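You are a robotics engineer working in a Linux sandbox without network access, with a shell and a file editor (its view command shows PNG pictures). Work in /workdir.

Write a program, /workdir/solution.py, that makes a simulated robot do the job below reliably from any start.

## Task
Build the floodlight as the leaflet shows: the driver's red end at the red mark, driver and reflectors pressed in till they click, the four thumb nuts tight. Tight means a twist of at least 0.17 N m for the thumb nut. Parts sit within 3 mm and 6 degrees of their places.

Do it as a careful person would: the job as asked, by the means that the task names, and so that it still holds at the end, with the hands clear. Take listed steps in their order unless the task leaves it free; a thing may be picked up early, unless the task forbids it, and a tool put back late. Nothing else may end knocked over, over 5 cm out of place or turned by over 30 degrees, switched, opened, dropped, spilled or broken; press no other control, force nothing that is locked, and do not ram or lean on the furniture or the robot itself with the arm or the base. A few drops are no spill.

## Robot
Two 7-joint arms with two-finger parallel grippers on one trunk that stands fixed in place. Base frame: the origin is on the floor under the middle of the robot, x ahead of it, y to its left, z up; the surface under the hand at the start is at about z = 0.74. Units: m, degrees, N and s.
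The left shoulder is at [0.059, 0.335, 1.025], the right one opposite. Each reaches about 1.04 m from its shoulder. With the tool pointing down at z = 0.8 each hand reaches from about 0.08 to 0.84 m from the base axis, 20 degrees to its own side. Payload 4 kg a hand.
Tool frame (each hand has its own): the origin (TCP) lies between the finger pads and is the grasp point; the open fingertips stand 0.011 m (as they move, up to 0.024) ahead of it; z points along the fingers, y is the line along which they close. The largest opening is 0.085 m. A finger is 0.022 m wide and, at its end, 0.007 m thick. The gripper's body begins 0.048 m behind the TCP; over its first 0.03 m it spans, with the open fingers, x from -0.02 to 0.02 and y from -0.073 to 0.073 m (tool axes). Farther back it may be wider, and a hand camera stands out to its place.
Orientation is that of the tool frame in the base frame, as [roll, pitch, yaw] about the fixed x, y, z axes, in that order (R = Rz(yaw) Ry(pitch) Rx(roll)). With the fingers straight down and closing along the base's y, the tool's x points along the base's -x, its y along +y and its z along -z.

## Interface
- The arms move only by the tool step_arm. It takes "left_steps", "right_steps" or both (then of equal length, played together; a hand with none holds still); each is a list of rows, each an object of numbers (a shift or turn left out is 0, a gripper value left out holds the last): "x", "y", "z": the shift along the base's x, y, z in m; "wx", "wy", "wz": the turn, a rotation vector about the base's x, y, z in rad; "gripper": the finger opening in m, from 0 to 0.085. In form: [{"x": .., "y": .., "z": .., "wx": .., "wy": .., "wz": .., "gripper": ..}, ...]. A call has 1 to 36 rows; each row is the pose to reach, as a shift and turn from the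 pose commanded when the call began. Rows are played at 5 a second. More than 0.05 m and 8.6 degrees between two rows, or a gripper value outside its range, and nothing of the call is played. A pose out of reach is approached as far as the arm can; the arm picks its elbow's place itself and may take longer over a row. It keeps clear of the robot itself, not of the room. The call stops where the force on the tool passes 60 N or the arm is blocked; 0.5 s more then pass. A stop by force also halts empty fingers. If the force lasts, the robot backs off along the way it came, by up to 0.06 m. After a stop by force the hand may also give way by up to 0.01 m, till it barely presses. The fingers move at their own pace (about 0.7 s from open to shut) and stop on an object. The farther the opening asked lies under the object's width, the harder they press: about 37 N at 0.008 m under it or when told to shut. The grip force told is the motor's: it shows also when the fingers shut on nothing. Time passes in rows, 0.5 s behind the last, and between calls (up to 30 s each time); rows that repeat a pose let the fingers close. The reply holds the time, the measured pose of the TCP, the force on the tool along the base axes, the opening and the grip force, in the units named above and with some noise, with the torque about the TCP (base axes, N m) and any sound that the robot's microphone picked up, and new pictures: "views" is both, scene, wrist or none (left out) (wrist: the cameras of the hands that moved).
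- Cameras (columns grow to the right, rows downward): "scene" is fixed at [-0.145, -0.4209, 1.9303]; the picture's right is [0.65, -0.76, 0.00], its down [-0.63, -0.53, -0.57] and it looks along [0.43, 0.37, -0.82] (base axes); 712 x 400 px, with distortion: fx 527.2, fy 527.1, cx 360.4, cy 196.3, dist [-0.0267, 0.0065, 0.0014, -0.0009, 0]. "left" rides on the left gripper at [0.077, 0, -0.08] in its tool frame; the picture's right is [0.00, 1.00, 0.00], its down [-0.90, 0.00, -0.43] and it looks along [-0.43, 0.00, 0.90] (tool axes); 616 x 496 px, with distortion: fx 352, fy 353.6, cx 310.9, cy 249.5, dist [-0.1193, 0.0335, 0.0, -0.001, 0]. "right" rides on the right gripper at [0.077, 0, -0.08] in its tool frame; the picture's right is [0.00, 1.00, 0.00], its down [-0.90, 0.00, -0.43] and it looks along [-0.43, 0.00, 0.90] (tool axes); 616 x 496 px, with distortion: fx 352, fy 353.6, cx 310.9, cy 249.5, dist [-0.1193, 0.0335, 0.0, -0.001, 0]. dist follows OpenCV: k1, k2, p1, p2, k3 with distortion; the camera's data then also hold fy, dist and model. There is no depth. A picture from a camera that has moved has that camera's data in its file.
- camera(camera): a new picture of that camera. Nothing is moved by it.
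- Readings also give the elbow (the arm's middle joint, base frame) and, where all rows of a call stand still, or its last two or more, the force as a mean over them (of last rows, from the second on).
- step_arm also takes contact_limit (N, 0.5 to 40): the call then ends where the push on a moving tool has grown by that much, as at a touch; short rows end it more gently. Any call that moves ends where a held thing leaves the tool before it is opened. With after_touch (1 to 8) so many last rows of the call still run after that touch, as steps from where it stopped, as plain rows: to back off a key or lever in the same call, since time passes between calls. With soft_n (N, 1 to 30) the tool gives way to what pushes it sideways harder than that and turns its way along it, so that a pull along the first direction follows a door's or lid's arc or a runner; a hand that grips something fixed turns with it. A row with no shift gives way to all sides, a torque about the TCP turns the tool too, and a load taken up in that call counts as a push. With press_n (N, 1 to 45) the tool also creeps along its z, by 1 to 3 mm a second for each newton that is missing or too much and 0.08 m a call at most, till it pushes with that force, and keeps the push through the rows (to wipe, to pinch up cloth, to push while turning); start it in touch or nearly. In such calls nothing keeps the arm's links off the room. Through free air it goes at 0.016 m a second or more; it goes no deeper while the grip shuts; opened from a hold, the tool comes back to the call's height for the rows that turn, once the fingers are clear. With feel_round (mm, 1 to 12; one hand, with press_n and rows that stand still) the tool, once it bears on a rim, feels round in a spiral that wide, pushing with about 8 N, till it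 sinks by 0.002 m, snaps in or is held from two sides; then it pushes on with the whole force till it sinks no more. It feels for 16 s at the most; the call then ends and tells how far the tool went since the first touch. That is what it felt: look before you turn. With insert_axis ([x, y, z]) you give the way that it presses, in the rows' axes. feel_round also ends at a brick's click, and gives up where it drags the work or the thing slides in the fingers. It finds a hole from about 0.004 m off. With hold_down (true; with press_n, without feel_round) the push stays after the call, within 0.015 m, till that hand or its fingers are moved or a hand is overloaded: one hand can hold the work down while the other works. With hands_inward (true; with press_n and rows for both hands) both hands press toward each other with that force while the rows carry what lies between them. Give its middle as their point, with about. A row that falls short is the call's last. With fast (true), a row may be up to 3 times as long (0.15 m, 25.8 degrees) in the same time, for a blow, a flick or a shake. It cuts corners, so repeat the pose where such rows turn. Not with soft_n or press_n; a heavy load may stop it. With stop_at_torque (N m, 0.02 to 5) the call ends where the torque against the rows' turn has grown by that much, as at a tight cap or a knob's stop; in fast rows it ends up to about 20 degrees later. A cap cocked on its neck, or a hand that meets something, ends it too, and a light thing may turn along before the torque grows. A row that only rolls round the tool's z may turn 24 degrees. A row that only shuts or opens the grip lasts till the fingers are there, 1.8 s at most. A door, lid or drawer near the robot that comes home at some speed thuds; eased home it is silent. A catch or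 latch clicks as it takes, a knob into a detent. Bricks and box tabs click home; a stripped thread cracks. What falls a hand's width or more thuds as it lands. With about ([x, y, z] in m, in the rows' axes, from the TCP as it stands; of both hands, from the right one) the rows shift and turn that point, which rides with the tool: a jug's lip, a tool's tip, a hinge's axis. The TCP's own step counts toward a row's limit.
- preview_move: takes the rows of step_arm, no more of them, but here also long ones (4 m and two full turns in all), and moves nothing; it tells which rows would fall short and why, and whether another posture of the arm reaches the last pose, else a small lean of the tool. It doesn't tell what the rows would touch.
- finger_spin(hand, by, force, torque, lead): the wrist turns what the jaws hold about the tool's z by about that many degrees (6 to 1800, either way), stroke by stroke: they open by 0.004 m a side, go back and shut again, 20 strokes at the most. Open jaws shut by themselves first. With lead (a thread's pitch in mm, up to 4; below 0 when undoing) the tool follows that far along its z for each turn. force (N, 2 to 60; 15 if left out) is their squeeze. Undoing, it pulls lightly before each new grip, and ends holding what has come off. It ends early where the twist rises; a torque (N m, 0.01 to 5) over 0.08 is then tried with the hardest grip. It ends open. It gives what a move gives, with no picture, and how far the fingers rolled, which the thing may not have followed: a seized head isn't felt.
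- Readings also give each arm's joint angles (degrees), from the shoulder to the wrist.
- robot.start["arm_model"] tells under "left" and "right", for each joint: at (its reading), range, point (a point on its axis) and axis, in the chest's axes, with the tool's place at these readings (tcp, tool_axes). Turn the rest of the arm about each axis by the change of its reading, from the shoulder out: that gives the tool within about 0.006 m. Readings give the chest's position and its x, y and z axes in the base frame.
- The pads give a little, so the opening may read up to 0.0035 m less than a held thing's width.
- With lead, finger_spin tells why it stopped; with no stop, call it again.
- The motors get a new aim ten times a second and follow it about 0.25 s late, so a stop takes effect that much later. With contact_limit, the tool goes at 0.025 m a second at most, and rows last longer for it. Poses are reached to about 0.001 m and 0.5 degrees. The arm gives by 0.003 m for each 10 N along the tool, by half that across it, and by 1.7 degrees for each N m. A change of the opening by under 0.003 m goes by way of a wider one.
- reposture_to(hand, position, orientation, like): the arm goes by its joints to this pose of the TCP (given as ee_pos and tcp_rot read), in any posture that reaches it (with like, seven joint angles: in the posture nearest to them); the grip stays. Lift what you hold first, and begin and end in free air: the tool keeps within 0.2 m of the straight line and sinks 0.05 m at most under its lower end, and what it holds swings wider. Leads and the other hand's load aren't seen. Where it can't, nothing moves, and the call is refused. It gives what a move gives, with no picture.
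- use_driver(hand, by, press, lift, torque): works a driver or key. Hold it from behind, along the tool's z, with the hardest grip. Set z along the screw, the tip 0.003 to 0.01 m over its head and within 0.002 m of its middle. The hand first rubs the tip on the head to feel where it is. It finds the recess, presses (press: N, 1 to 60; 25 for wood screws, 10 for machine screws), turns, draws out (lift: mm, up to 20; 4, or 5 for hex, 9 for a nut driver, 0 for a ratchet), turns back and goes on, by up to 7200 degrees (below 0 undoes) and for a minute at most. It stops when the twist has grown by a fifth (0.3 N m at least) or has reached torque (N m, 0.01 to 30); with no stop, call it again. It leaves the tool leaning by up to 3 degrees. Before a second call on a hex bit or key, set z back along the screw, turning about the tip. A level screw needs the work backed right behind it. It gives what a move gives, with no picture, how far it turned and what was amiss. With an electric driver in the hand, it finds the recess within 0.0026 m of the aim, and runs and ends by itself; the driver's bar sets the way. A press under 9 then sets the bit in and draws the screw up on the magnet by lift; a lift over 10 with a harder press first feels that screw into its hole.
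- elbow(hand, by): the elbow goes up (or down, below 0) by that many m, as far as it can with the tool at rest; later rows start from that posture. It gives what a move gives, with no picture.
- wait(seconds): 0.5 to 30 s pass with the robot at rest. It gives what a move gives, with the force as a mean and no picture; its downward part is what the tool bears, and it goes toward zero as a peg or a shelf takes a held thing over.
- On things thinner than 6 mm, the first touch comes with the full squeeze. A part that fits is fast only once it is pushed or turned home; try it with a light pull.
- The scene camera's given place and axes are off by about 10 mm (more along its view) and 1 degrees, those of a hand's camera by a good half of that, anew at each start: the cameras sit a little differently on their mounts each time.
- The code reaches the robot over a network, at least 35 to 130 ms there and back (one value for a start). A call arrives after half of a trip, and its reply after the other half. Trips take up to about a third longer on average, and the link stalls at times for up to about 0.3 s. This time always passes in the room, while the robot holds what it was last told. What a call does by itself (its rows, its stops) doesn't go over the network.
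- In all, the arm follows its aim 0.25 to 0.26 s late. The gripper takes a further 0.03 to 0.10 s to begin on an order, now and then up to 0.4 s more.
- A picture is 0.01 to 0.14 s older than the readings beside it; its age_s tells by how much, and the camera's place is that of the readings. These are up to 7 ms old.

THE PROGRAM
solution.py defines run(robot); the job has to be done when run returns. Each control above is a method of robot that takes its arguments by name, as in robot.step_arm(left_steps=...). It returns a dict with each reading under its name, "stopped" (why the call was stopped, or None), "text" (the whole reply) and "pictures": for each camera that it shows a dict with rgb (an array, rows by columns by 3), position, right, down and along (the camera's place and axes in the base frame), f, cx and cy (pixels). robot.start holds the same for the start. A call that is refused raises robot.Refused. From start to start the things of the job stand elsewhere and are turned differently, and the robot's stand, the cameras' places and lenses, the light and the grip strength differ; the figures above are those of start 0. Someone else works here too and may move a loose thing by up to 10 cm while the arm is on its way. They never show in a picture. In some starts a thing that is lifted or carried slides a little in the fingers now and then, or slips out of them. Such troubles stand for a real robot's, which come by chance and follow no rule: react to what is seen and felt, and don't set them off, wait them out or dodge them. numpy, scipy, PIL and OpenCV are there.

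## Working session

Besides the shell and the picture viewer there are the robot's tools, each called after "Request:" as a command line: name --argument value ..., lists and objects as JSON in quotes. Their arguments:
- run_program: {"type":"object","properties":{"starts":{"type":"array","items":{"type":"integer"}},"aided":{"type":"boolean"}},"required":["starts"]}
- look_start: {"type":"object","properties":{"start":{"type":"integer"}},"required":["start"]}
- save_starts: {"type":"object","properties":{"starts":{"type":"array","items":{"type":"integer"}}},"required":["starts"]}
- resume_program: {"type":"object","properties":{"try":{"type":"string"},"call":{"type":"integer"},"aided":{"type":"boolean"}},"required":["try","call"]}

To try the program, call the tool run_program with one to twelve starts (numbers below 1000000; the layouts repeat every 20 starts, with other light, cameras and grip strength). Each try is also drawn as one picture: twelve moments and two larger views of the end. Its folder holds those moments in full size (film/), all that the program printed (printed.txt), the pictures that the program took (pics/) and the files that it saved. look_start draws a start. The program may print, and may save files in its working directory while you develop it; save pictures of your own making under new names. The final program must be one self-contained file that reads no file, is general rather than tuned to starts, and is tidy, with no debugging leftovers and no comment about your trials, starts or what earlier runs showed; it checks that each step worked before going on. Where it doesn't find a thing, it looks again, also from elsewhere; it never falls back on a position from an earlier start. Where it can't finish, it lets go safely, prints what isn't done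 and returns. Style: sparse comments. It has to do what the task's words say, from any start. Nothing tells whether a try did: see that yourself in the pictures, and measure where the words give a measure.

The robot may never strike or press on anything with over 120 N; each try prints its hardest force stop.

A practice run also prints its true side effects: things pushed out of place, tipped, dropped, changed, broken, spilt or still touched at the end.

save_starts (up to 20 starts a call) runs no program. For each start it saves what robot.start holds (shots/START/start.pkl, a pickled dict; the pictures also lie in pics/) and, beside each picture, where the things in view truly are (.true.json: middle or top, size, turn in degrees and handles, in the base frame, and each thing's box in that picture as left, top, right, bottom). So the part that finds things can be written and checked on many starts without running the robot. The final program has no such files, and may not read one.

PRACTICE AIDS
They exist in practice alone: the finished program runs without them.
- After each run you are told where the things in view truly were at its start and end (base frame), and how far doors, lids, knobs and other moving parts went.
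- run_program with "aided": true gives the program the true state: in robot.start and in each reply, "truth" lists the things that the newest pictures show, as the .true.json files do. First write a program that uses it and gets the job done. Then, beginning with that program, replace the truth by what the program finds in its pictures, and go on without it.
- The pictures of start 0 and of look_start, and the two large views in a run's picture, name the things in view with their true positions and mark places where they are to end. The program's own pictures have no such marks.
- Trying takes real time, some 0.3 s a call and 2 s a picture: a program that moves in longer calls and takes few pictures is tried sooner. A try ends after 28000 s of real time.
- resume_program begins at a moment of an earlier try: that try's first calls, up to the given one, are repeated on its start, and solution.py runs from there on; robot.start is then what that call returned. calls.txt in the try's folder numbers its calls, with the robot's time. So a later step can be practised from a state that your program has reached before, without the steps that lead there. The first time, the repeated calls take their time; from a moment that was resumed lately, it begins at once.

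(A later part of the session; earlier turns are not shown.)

Request:
run_program --starts '[16,17,18,19,20,21]' --aided true

```text
start 16: the program ran to its end; ended at 515 s after 253 calls; force stops 0; side effects: none; picture: runs/018_start16/film.png
truly, at the start (base frame, m): floodlight housing middle [0.369, 0.154, 0.772], turned -109.0 degrees; led module middle [0.435, -0.056, 0.759], turned -91.0 degrees; led module middle [0.435, -0.128, 0.759], turned -91.0 degrees; led module middle [0.434, -0.2, 0.759], turned -91.0 degrees; seal frame middle [0.317, 0.433, 0.76], turned -88.0 degrees; glazed cover middle [0.481, 0.437, 0.778], turned -88.0 degrees; led driver middle [0.589, -0.152, 0.752], turned 75.0 degrees; reflector cup middle [0.541, 0.193, 0.749], turned -20.0 degrees; reflector cup middle [0.308, -0.307, 0.749], turned -127.0 degrees; reflector cup middle [0.35, -0.136, 0.755], turned 59.0 degrees; thumb nut middle [0.388, -0.068, 0.754], turned -82.0 degrees; thumb nut middle [0.253, -0.095, 0.754], turned -40.0 degrees; thumb nut middle [0.286, -0.153, 0.754], turned 89.0 degrees; thumb nut middle [0.361, -0.221, 0.754], turned 33.0 degrees; address label middle [0.545, -0.395, 0.815], turned -90.0 degrees; floodlight leaflet middle [0.742, 0.173, 0.873], turned -83.0 degrees
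truly, at the end (base frame, m): floodlight housing middle [0.369, 0.154, 0.772], turned -109.0 degrees; led module middle [0.423, -0.026, 0.754], turned -92.0 degrees; led module middle [0.435, -0.129, 0.759], turned -87.0 degrees; led module middle [0.41, -0.058, 0.764], turned -97.0 degrees; seal frame middle [0.317, 0.433, 0.76], turned -88.0 degrees; glazed cover middle [0.481, 0.437, 0.778], turned -88.0 degrees; led driver middle [0.535, -0.084, 0.76], turned 112.0 degrees; reflector cup middle [0.501, 0.185, 0.749], turned -31.0 degrees; reflector cup middle [0.354, 0.198, 0.767], turned 74.0 degrees; thumb nut middle [0.387, -0.07, 0.755], turned -88.0 degrees; thumb nut middle [0.252, -0.095, 0.754], turned -46.0 degrees; thumb nut middle [0.285, -0.153, 0.754], turned 91.0 degrees; floodlight leaflet middle [0.742, 0.173, 0.873], turned -83.0 degrees; floodlight parts board middle [0.395, -0.128, 0.747], turned -91.0 degrees; label feeder middle [0.571, -0.395, 0.777], turned -90.0 degrees; floodlight cover board middle [0.393, 0.435, 0.749], turned -88.0 degrees

start 17: the program crashed; ended at 249 s after 127 calls; force stops 0; side effects: fl nut on the floor; picture: runs/018_start17/film.png
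truly, at the start (base frame, m): floodlight housing middle [0.481, 0.262, 0.772], turned 2.0 degrees; led module middle [0.495, 0.057, 0.759], turned -90.0 degrees; led module middle [0.495, -0.015, 0.759], turned -90.0 degrees; led module middle [0.495, -0.087, 0.759], turned -90.0 degrees; seal frame middle [0.364, 0.518, 0.76], turned -84.0 degrees; glazed cover middle [0.568, 0.498, 0.778], turned -85.0 degrees; led driver middle [0.572, 0.019, 0.758], turned -48.0 degrees; reflector cup middle [0.341, -0.188, 0.749], turned 39.0 degrees; reflector cup middle [0.429, 0.058, 0.755], turned 164.0 degrees; reflector cup middle [0.561, -0.099, 0.755], turned -177.0 degrees; thumb nut middle [0.336, 0.135, 0.748], turned 56.0 degrees; thumb nut middle [0.338, 0.048, 0.754], turned -65.0 degrees; thumb nut middle [0.347, -0.042, 0.754], turned 90.0 degrees; thumb nut middle [0.474, -0.166, 0.748], turned 53.0 degrees; address label middle [0.595, -0.295, 0.815], turned -90.0 degrees; floodlight parts board middle [0.455, -0.015, 0.747], turned -90.0 degrees
truly, at the end (base frame, m): floodlight housing middle [0.481, 0.262, 0.772], turned 2.0 degrees; led module middle [0.495, 0.057, 0.759], turned -90.0 degrees; led module middle [0.495, -0.015, 0.759], turned -90.0 degrees; led module middle [0.495, -0.087, 0.759], turned -90.0 degrees; seal frame middle [0.364, 0.518, 0.76], turned -84.0 degrees; glazed cover middle [0.568, 0.498, 0.778], turned -85.0 degrees; led driver middle [0.574, 0.021, 0.758], turned -50.0 degrees; reflector cup middle [0.341, -0.188, 0.749], turned 39.0 degrees; reflector cup middle [0.453, 0.12, 0.756], turned -174.0 degrees; reflector cup middle [0.561, -0.099, 0.755], turned -177.0 degrees; thumb nut middle [0.386, 0.142, 0.748],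 turned 141.0 degrees; thumb nut middle [0.347, -0.042, 0.754], turned 90.0 degrees; thumb nut middle [0.474, -0.166, 0.748], turned 53.0 degrees; floodlight parts board middle [0.455, -0.015, 0.747], turned -90.0 degrees; address label middle [0.595, -0.295, 0.815], turned -90.0 degrees; label feeder middle [0.621, -0.295, 0.777], turned -90.0 degrees
Traceback (most recent call last):
  File "solution.py", line 1376, in run
    b.fetch(step, seat, [thing]); b.lift(0.02)
                                  ~~~~~~^^^^^^
  File "solution.py", line 1098, in lift
    return not self.arm.feel(self.arm.pose @ at(z=-height), 7, 1.5 * MM)
               ~~~~~~~~~~~~~^^^^^^^^^^^^^^^^^^^^^^^^^^^^^^^^^^^^^^^^^^^^
  File "solution.py", line 682, in feel
    return self.play(poses + poses[-1:], contact_limit=limit)
           ~~~~~~~~~^^^^^^^^^^^^^^^^^^^^^^^^^^^^^^^^^^^^^^^^^
  File "solution.py", line 645, in play
    raise Trouble(f'the {self.side} hand lost its part')
<run_path>.Trouble: the left hand lost its part

During handling of the above exception, another exception occurred:

Traceback (most recent call last):
  File "solution.py", line 1390, in run
    LOG('skip', e); b.let_go()
                    ~~~~~~~~^^
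  File "solution.py", line 1131, in let_go
    arm.move(arm.pose @ at(z=-0.02), step=0.006)
    ~~~~~~~~^^^^^^^^^^^^^^^^^^^^^^^^^^^^^^^^^^^^
  File "solution.py", line 658, in move
    self.follow(self.path([goal], step), gripper)
    ~~~~~~~~~~~^^^^^^^^^^^^^^^^^^^^^^^^^^^^^^^^^^
  File "solution.py", line 655, in follow
    raise Trouble(f'the {self.side} arm was stopped on its way')
<run_path>.Trouble: the left arm was stopped on its way

start 18: the program ran to its end; ended at 537 s after 279 calls; force stops 0; side effects: none; picture: runs/018_start18/film.png
truly, at the start (base frame, m): floodlight housing middle [0.521, 0.176, 0.772], turned -96.0 degrees; led module middle [0.495, 0.007, 0.759], turned -90.0 degrees; led module middle [0.495, -0.065, 0.759], turned -90.0 degrees; led module middle [0.495, -0.137, 0.759], turned -90.0 degrees; seal frame middle [0.397, 0.519, 0.76], turned -93.0 degrees; glazed cover middle [0.593, 0.573, 0.777], turned -6.0 degrees; led driver middle [0.575, -0.084, 0.758], turned 52.0 degrees; reflector cup middle [0.373, -0.253, 0.749], turned -103.0 degrees; reflector cup middle [0.315, 0.188, 0.749], turned 20.0 degrees; reflector cup middle [0.443, -0.209, 0.749], turned 39.0 degrees; thumb nut middle [0.293, 0.106, 0.748], turned 81.0 degrees; thumb nut middle [0.313, -0.061, 0.754], turned -166.0 degrees; thumb nut middle [0.306, -0.13, 0.754], turned -177.0 degrees; thumb nut middle [0.278, -0.181, 0.748], turned 31.0 degrees; address label middle [0.595, -0.345, 0.815], turned -90.0 degrees; label feeder middle [0.621, -0.345, 0.777], turned -90.0 degrees
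truly, at the end (base frame, m): floodlight housing middle [0.521, 0.176, 0.772], turned -96.0 degrees; led module middle [0.487, 0.154, 0.771], turned 13.0 degrees; led module middle [0.496, -0.056, 0.76], turned -90.0 degrees; led module middle [0.494, -0.022, 0.756], turned -90.0 degrees; seal frame middle [0.397, 0.519, 0.76], turned -93.0 degrees; glazed cover middle [0.593, 0.573, 0.777], turned -6.0 degrees; led driver middle [0.575, -0.085, 0.758], turned 52.0 degrees; reflector cup middle [0.45, 0.035, 0.758], turned -76.0 degrees; reflector cup middle [0.345, 0.188, 0.749], turned 15.0 degrees; reflector cup middle [0.465, 0.065, 0.756], turned 125.0 degrees; thumb nut middle [0.34, 0.15, 0.748], turned 98.0 degrees; thumb nut middle [0.321, -0.061, 0.754], turned -170.0 degrees; thumb nut middle [0.463, 0.004, 0.754], turned -160.0 degrees; thumb nut middle [0.381, 0.079, 0.748], turned 66.0 degrees; floodlight parts board middle [0.455, -0.065, 0.747], turned -90.0 degrees; floodlight leaflet middle [0.813, 0.18, 0.873], turned -91.0 degrees

start 19: the program ran to its end; ended at 535 s after 249 calls; force stops 0; side effects: none; picture: runs/018_start19/film.png
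truly, at the start (base frame, m): floodlight housing middle [0.387, 0.201, 0.772], turned 19.0 degrees; led module middle [0.455, 0.021, 0.759], turned -93.0 degrees; led module middle [0.451, -0.051, 0.759], turned -93.0 degrees; led module middle [0.448, -0.123, 0.759], turned -93.0 degrees; seal frame middle [0.325, 0.508, 0.76], turned -89.0 degrees; glazed cover middle [0.54, 0.589, 0.775], turned -18.0 degrees; led driver middle [0.526, -0.076, 0.758], turned -104.0 degrees; reflector cup middle [0.388, -0.117, 0.755], turned -176.0 degrees; reflector cup middle [0.294, -0.248, 0.749], turned -41.0 degrees; reflector cup middle [0.277, -0.017, 0.755], turned -89.0 degrees; thumb nut middle [0.354, 0.016, 0.754], turned 58.0 degrees; thumb nut middle [0.388, -0.055, 0.754], turned -42.0 degrees; thumb nut middle [0.302, -0.071, 0.754], turned 87.0 degrees; thumb nut middle [0.271, -0.119, 0.754], turned -72.0 degrees; address label middle [0.545, -0.345, 0.815], turned -90.0 degrees; floodlight parts board middle [0.411, -0.049, 0.747], turned -93.0 degrees
truly, at the end (base frame, m): floodlight housing middle [0.387, 0.201, 0.772], turned 19.0 degrees; led module middle [0.436, 0.072, 0.752], turned -113.0 degrees; led module middle [0.418, 0.007, 0.751], turned -110.0 degrees; led module middle [0.448, -0.123, 0.759], turned -93.0 degrees; seal frame middle [0.325, 0.508, 0.76], turned -89.0 degrees; glazed cover middle [0.54, 0.589, 0.775], turned -18.0 degrees; led driver middle [0.386, 0.211, 0.777], turned 10.0 degrees; reflector cup middle [0.388, -0.116, 0.755], turned -174.0 degrees; reflector cup middle [0.343, -0.102, 0.755], turned -54.0 degrees; reflector cup middle [0.277, -0.017, 0.755], turned -89.0 degrees; thumb nut middle [0.356, 0.015,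 0.754], turned 66.0 degrees; thumb nut middle [0.329, -0.029, 0.754], turned -45.0 degrees; thumb nut middle [0.303, -0.073, 0.754], turned 95.0 degrees; thumb nut middle [0.273, -0.118, 0.754], turned -70.0 degrees; floodlight leaflet middle [0.756, 0.192, 0.873], turned -88.0 degrees; floodlight parts board middle [0.411, -0.049, 0.747], turned -93.0 degrees

start 20: the program ran to its end; ended at 578 s after 276 calls; force stops 0; side effects: none; picture: runs/018_start20/film.png
truly, at the start (base frame, m): floodlight housing middle [0.363, 0.185, 0.772], turned 4.0 degrees; led module middle [0.445, -0.021, 0.759], turned -90.0 degrees; led module middle [0.444, -0.093, 0.759], turned -90.0 degrees; led module middle [0.444, -0.165, 0.759], turned -90.0 degrees; seal frame middle [0.342, 0.429, 0.76], turned -75.0 degrees; glazed cover middle [0.501, 0.471, 0.778], turned -75.0 degrees; led driver middle [0.373, -0.113, 0.758], turned -99.0 degrees; reflector cup middle [0.369, -0.021, 0.755], turned 90.0 degrees; reflector cup middle [0.366, -0.286, 0.749], turned 167.0 degrees; reflector cup middle [0.621, -0.139, 0.749], turned 123.0 degrees; thumb nut middle [0.333, 0.057, 0.748], turned -43.0 degrees; thumb nut middle [0.32, -0.018, 0.754], turned -164.0 degrees; thumb nut middle [0.259, -0.061, 0.754], turned 18.0 degrees; thumb nut middle [0.253, -0.171, 0.754], turned 68.0 degrees; address label middle [0.545, -0.395, 0.815], turned -90.0 degrees; label feeder middle [0.571, -0.395, 0.777], turned -90.0 degrees
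truly, at the end (base frame, m): floodlight housing middle [0.363, 0.185, 0.772], turned 4.0 degrees; led module middle [0.429, 0.003, 0.757], turned -79.0 degrees; led module middle [0.424, -0.055, 0.755], turned -74.0 degrees; led module middle [0.443, -0.167, 0.759], turned -88.0 degrees; seal frame middle [0.342, 0.429, 0.76], turned -75.0 degrees; glazed cover middle [0.501, 0.471, 0.778], turned -75.0 degrees; led driver middle [0.362, 0.18, 0.774], turned 4.0 degrees; reflector cup middle [0.365, -0.016, 0.755], turned 89.0 degrees; reflector cup middle [0.357, -0.282, 0.749], turned 164.0 degrees; reflector cup middle [0.52, 0.1, 0.749], turned 148.0 degrees; thumb nut middle [0.334, 0.058, 0.748], turned -55.0 degrees; thumb nut middle [0.32, -0.018, 0.754], turned -164.0 degrees; thumb nut middle [0.301, 0.082, 0.752], turned 44.0 degrees; thumb nut middle [0.364, -0.015, 0.759], turned 37.0 degrees; floodlight leaflet middle [0.763, 0.143, 0.873], turned -91.0 degrees; floodlight parts board middle [0.404, -0.093, 0.747], turned -90.0 degrees

start 21: the program ran to its end; ended at 586 s after 285 calls; force stops 0; side effects: fl nut on the floor; picture: runs/018_start21/film.png
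truly, at the start (base frame, m): floodlight housing middle [0.462, 0.156, 0.772], turned -146.0 degrees; led module middle [0.445, -0.043, 0.759], turned -90.0 degrees; led module middle [0.445, -0.115, 0.759], turned -90.0 degrees; led module middle [0.445, -0.187, 0.759], turned -90.0 degrees; seal frame middle [0.322, 0.472, 0.76], turned -96.0 degrees; glazed cover middle [0.496, 0.476, 0.778], turned -90.0 degrees; led driver middle [0.529, -0.08, 0.758], turned 68.0 degrees; reflector cup middle [0.265, 0.275, 0.749], turned 44.0 degrees; reflector cup middle [0.256, 0.128, 0.749], turned -18.0 degrees; reflector cup middle [0.462, -0.284, 0.749], turned 151.0 degrees; thumb nut middle [0.243, 0.021, 0.748], turned 142.0 degrees; thumb nut middle [0.314, -0.104, 0.754], turned 85.0 degrees; thumb nut middle [0.379, -0.119, 0.754], turned 63.0 degrees; thumb nut middle [0.383, -0.21, 0.754], turned -140.0 degrees; address label middle [0.545, -0.395, 0.815], turned -90.0 degrees; floodlight leaflet middle [0.729, 0.248, 0.873], turned -86.0 degrees
truly, at the end (base frame, m): floodlight housing middle [0.462, 0.156, 0.772], turned -146.0 degrees; led module middle [0.445, -0.038, 0.759], turned -91.0 degrees; led module middle [0.449, -0.08, 0.751], turned -93.0 degrees; led module middle [0.496, 0.212, 0.767], turned 59.0 degrees; seal frame middle [0.322, 0.472, 0.76], turned -96.0 degrees; glazed cover middle [0.496, 0.476, 0.778], turned -90.0 degrees; led driver middle [0.518, 0.017, 0.752], turned -169.0 degrees; reflector cup middle [0.327, 0.243, 0.749], turned 10.0 degrees; reflector cup middle [0.251, 0.137, 0.756], turned -42.0 degrees; reflector cup middle [0.462, -0.286, 0.749], turned 151.0 degrees; thumb nut middle [0.262, 0.067, 0.753], turned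 85.0 degrees; thumb nut middle [0.369, -0.079, 0.754], turned 158.0 degrees; thumb nut middle [0.342, -0.172, 0.759], turned -141.0 degrees; floodlight parts board middle [0.405, -0.115, 0.747], turned -90.0 degrees; floodlight leaflet middle [0.729, 0.248, 0.873], turned -86.0 degrees; label feeder middle [0.571, -0.395, 0.777], turned -90.0 degrees
```

```bash
cd /workdir && wc -l src/*.py && ls runs | tail -30
```

```text
   80 src/a_geometry.py
  133 src/b_shapes.py
  194 src/c_vision.py
  148 src/d_search.py
  173 src/e_arm.py
   81 src/f_bench.py
  484 src/g_job.py
   68 src/z_log.py
 1361 total
007_start0
008_start0
009_start0
010_start0
011_start0
012_start1
013_start1
013_start4
013_start9
014_start4
015_start4
016_start4
017_start10
017_start11
017_start12
017_start13
017_start14
017_start15
017_start2
017_start3
017_start5
017_start6
017_start7
017_start8
018_start16
018_start17
018_start18
018_start19
018_start20
018_start21
```

```bash
cd /workdir && cat src/a_geometry.py src/b_shapes.py
```

```text
"""Builds the floodlight: driver, LED modules, reflectors, seal, cover, thumb nuts.

Things are located by fitting their edges to the hand cameras' pictures.
Poses are 4x4 matrices; lengths are in m, except in the shape drawings (mm).
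"""
import copy
import itertools
import re

import cv2
import numpy as np
from scipy import fft, ndimage, optimize
from scipy.spatial.transform import Rotation

MM = 1e-3
TABLE = 0.74
OPEN = 0.085
DOWN = np.diag([-1.0, 1.0, -1.0, 1.0])
inv, norm = np.linalg.inv, np.linalg.norm


# ---------------------------------------------------------------- geometry

def pose(xyz=(0, 0, 0), rotvec=(0, 0, 0)):
    T = np.eye(4)
    T[:3, :3] = Rotation.from_rotvec(rotvec).as_matrix()
    T[:3, 3] = xyz
    return T


def at(x=0.0, y=0.0, z=0.0, yaw=0.0):
    return pose((x, y, z), (0, 0, np.radians(yaw)))


def apply(T, points):
    return np.asarray(points) @ T[:3, :3].T + T[:3, 3]


def rotvec(T):
    return Rotation.from_matrix(T[:3, :3]).as_rotvec()


def twist(T):
    return np.r_[T[:3, 3], rotvec(T)]


def yaw_of(T):
    return np.degrees(np.arctan2(-T[0, 1], T[1, 1]))


def tilt_of(T):
    return np.degrees(np.arccos(np.clip(T[2, 2], -1, 1)))


def level(T):
    return at(*T[:3, 3], yaw_of(T))


def wrap(angle, period=360.0):
    return (angle + period / 2) % period - period / 2


def apart(A, B):
    return norm(A[:2, 3] - B[:2, 3])


def unit(v):
    return v / np.maximum(norm(v, axis=-1, keepdims=True), 1e-12)


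def blocked(eye, points, boxes, slack=1.5 * MM):
    """Tells for each point whether one of the boxes lies between it and the eye."""
    if not len(boxes):
        return np.zeros(len(points), bool)
    way = unit(eye - points)[:, None] + 1e-9
    a, b = (boxes[:, 0] - points[:, None]) / way, (boxes[:, 1] - points[:, None]) / way
    enter, leave = np.minimum(a, b).max(2), np.maximum(a, b).min(2)
    return ((leave > np.maximum(enter, slack)) & (enter < norm(eye - points, axis=1)[:, None])).any(1)


# ---------------------------------------------------------------- shapes (mm)

# An edge's tone weighs R, G, B so that the sum rises toward the inside of its outline.
ANY, LIGHT, DARK = (0, 0, 0), (0.58, 0.58, 0.58), (-0.58, -0.58, -0.58)
RED, BLUE, YELLOW = (1, -0.6, -0.4), (-1, -0.3, 0.6), (0.6, 0.5, -1)


def edge(points, tangents, tone, bulge=0.0, ridge=False):
    rest = np.tile([*tone, bulge * MM, ridge, 0], (len(points), 1))
    return np.c_[points * MM, np.broadcast_to(tangents, points.shape), rest]


def line(a, b, tone=ANY, step=3.0, bulge=0.0):
    a, b = np.array(a, float), np.array(b, float)
    length = norm(b - a)
    s = np.linspace(1.5, length - 1.5, max(2, round(length / step)))
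    return edge(a + np.outer(s, unit(b - a)), unit(b - a), tone, bulge)


def outline(corners, z, tone=ANY, step=3.0):
    return np.vstack([line((*a, z), (*b, z), tone, step) for a, b in zip(corners, corners[1:] + corners[:1])])


def rect(x, y, z, w, h, tone=ANY, step=3.0):
    return outline([(x + i * w / 2, y + j * h / 2) for i, j in ((-1, -1), (1, -1), (1, 1), (-1, 1))], z, tone, step)


def ring(x, y, z, r, tone=ANY, count=24, ridge=False, arc=(0, 360)):
    a = np.radians(np.interp(np.arange(count) + 0.5, (0, count), arc))
    c, s = np.cos(a), np.sin(a)
    return edge(np.c_[x + r * c, y + r * s, z + 0 * a], np.c_[-s, c, 0 * a], tone, ridge=ridge)


def rod(a, b, r, tone=ANY, step=1.5):
    return np.vstack([line(a, b, tone, step, r), line(b, a, tone, step, r)])


def slab(edges, thickness):
    """Marks a top outline as a plate's: where its side shows, the lower edge counts instead."""
    edges[:, 11] = thickness * MM
    return edges


def flipped(edges):
    edges[:, 3:6] *= -1
    return edges


def box(x, y, w, h, z0, z1):
    return [(x - w / 2, y - h / 2, z0), (x + w / 2, y + h / 2, z1)]


class Shape:
    """Edges, sight-blocking boxes and colours of a part; the origin is the middle of its underside.

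    turns: how many ways round it fits (0 if round). lies: its usual height over the table.
    bulk: further boxes that the hand has to keep off.
    """

    def __init__(self, name, size, edges, boxes=(), paint=(), turns=0, lies=0, bulk=()):
        self.name, self.size, self.turns, self.lies = name, np.array(size) * MM, turns, lies * MM
        self.paint = [(colour, rows[:, :3]) for colour, rows in paint]
        self.edges = np.vstack(edges)
        self.boxes, self.bulk = (np.array(b, float).reshape(-1, 2, 3) * MM for b in (boxes, bulk))
        self.radius = norm(self.size[:2]) / 2 if turns else self.size[0] / 2


CORNERS = ((1, 1), (-1, -1), (-1, 1), (1, -1))
STUDS = [(86 * i, 61 * j) for i, j in CORNERS]
PADS = [(x, -22) for x in (-50, 0, 50)]
FLOOR, RIM, STUD_TOP, CRADLE_Y = 17.5, 45.5, 63.5, 36.0


def frame_boxes(height):
    return ([box(0, 61 * s, 190, 18, 0, height) for s in (-1, 1)]
            + [box(86 * s, 0, 18, 140, 0, height) for s in (-1, 1)])


def round_boxes(d, z0, z1):
    return [box(0, 0, d * a, d * b, z0, z1) for a, b in ((1, 0.4), (0.87, 0.68), (0.68, 0.87), (0.4, 1))]


HOUSING = Shape(
    'housing', (190, 140, RIM),
    [rect(0, 0, RIM, 189.5, 139.5, step=4),
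     outline([(91.5, -52.5), (91.5, 52.5), (77.5, 52.5), (77.5, 66.5), (-77.5, 66.5), (-77.5, 52.5), (-91.5, 52.5),
              (-91.5, -52.5), (-77.5, -52.5), (-77.5, -66.5), (77.5, -66.5), (77.5, -52.5)], RIM, DARK, 4),
     rect(62.5, CRADLE_Y, FLOOR + 0.6, 15.2, 28.2, RED, 2),
     *[rect(x, y, FLOOR + 0.3, 38, 38, LIGHT) for x, y in PADS],
     *[rect(x, CRADLE_Y, FLOOR + 0.3, 8, 12) for x in (-30, -15, 15, 30)],
     *[rod((x, y, RIM + 4), (x, y, STUD_TOP), 2.9) for x, y in STUDS]],
    [*[box(0, 68.25 * s, 190, 3.5, 0, RIM) for s in (-1, 1)],
     *[box(93.25 * s, 0, 3.5, 140, 0, RIM) for s in (-1, 1)],
     *[box(86.25 * i, 61.25 * j, 17.5, 17.5, 0, RIM) for i, j in CORNERS],
     *[box(50 * s, CRADLE_Y, 4, 32, FLOOR, FLOOR + 10) for s in (-1, 1)]],
    [('red', rect(63.5, CRADLE_Y, FLOOR, 7, 20)), ('grey', rect(0, 0, RIM, 180, 130, step=10))], 1, 0,
    [box(0, 0, 190, 140, 0, FLOOR), box(0, 84, 206, 28, 0, 40), *[box(99 * s, 28, 8, 84, 0, 40) for s in (-1, 1)],
     *[box(x, y, 6, 6, 0, STUD_TOP) for x, y in STUDS]])
DRIVER = Shape(
    'driver', (96, 26, 24),
    [rect(-9, 0, 24, 66, 19.8, BLUE), rect(40, 0, 23.4, 16, 26, RED, 2), rect(-8, 0, 23.4, 80, 25.8)],
    [box(0, 0, 96, 26, 0, 24)], [('blue', rect(-9, 0, 24, 61, 16)), ('red', rect(40, 0, 24, 8, 16))], 1, 4)
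MODULE = Shape(
    'LED module', (40, 40, 8),
    [slab(rect(0, 0, 8, 40, 40), 8), ring(0, 0, 11, 8.25, YELLOW, 32),
     *[ring(14.5 * s, 14.5 * s, 7.9, 2.7, DARK, 14) for s in (-1, 1)]],
    [box(0, 0, 40, 40, 0, 8)], [('yellow', ring(0, 0, 11, 5)), ('warm', ring(0, 0, 8, 15))], 2, 14)
CUP = Shape(
    'reflector', (42, 42, 19),
    [ring(0, 0, 19, 20.4, LIGHT, 72, ridge=True), ring(0, 0, 3, 10.8, count=16)],
    round_boxes(38, 14, 18), [('grey', ring(0, 0, 17, 17))], 0, 3)
HELD_CUP = Shape(  # what the hand's own camera shows of it
    'reflector', (42, 42, 19),
    [ring(0, 0, z, r, count=count, arc=arc) for z, r, count, arc in (
        (19, 19, 22, (135, 225)), (19, 20.55, 22, (-60, 60)), (0, 13.05, 12, (145, 215)),
        (1.5, 10.85, 28, (-110, 110)), (15, 21, 8, (110, 145)), (15, 21, 8, (215, 250)))])
NUT = Shape(
    'thumb nut', (25, 25, 16),
    [ring(0, 0, 16, 5, YELLOW), ring(0, 0, 15.8, 3.4, DARK, 16), ring(0, 0, 15, 12.15, count=36)],
    round_boxes(23, 4, 14), [('brass', ring(0, 0, 16, 4.2)), ('dark', ring(0, 0, 16, 9.5))], 0, 3)
SEAL = Shape(
    'seal frame', (190, 140, 5),
    [slab(rect(0, 0, 5, 190, 140, step=4), 5), slab(flipped(rect(0, 0, 5, 154, 104, step=4)), 5),
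     *[ring(x, y, 5, 3.75, count=14) for x, y in STUDS]],
    frame_boxes(5), [('dark', rect(0, 0, 5, 172, 122, step=8)), ('ground', rect(0, 0, 5, 130, 80, step=8))], 2, 18)
COVER = Shape(
    'cover', (190, 140, 6),
    [slab(rect(0, 0, 6, 189.6, 139.6, step=4), 6), flipped(rect(0, 0, 5.8, 154, 104, YELLOW, 4)),
     *[ring(x, y, 6, 3.7, DARK, 14) for x, y in STUDS], slab(rect(0, 0, 40, 46, 14), 9)],
    frame_boxes(6), [('yellow', rect(0, 0, 6, 172, 122, step=8))], 2, 16,
    [box(0, 0, 180, 10, 0, 32), box(0, 0, 90, 130, 0, 28), box(0, 0, 46, 14, 0, 41)])
```

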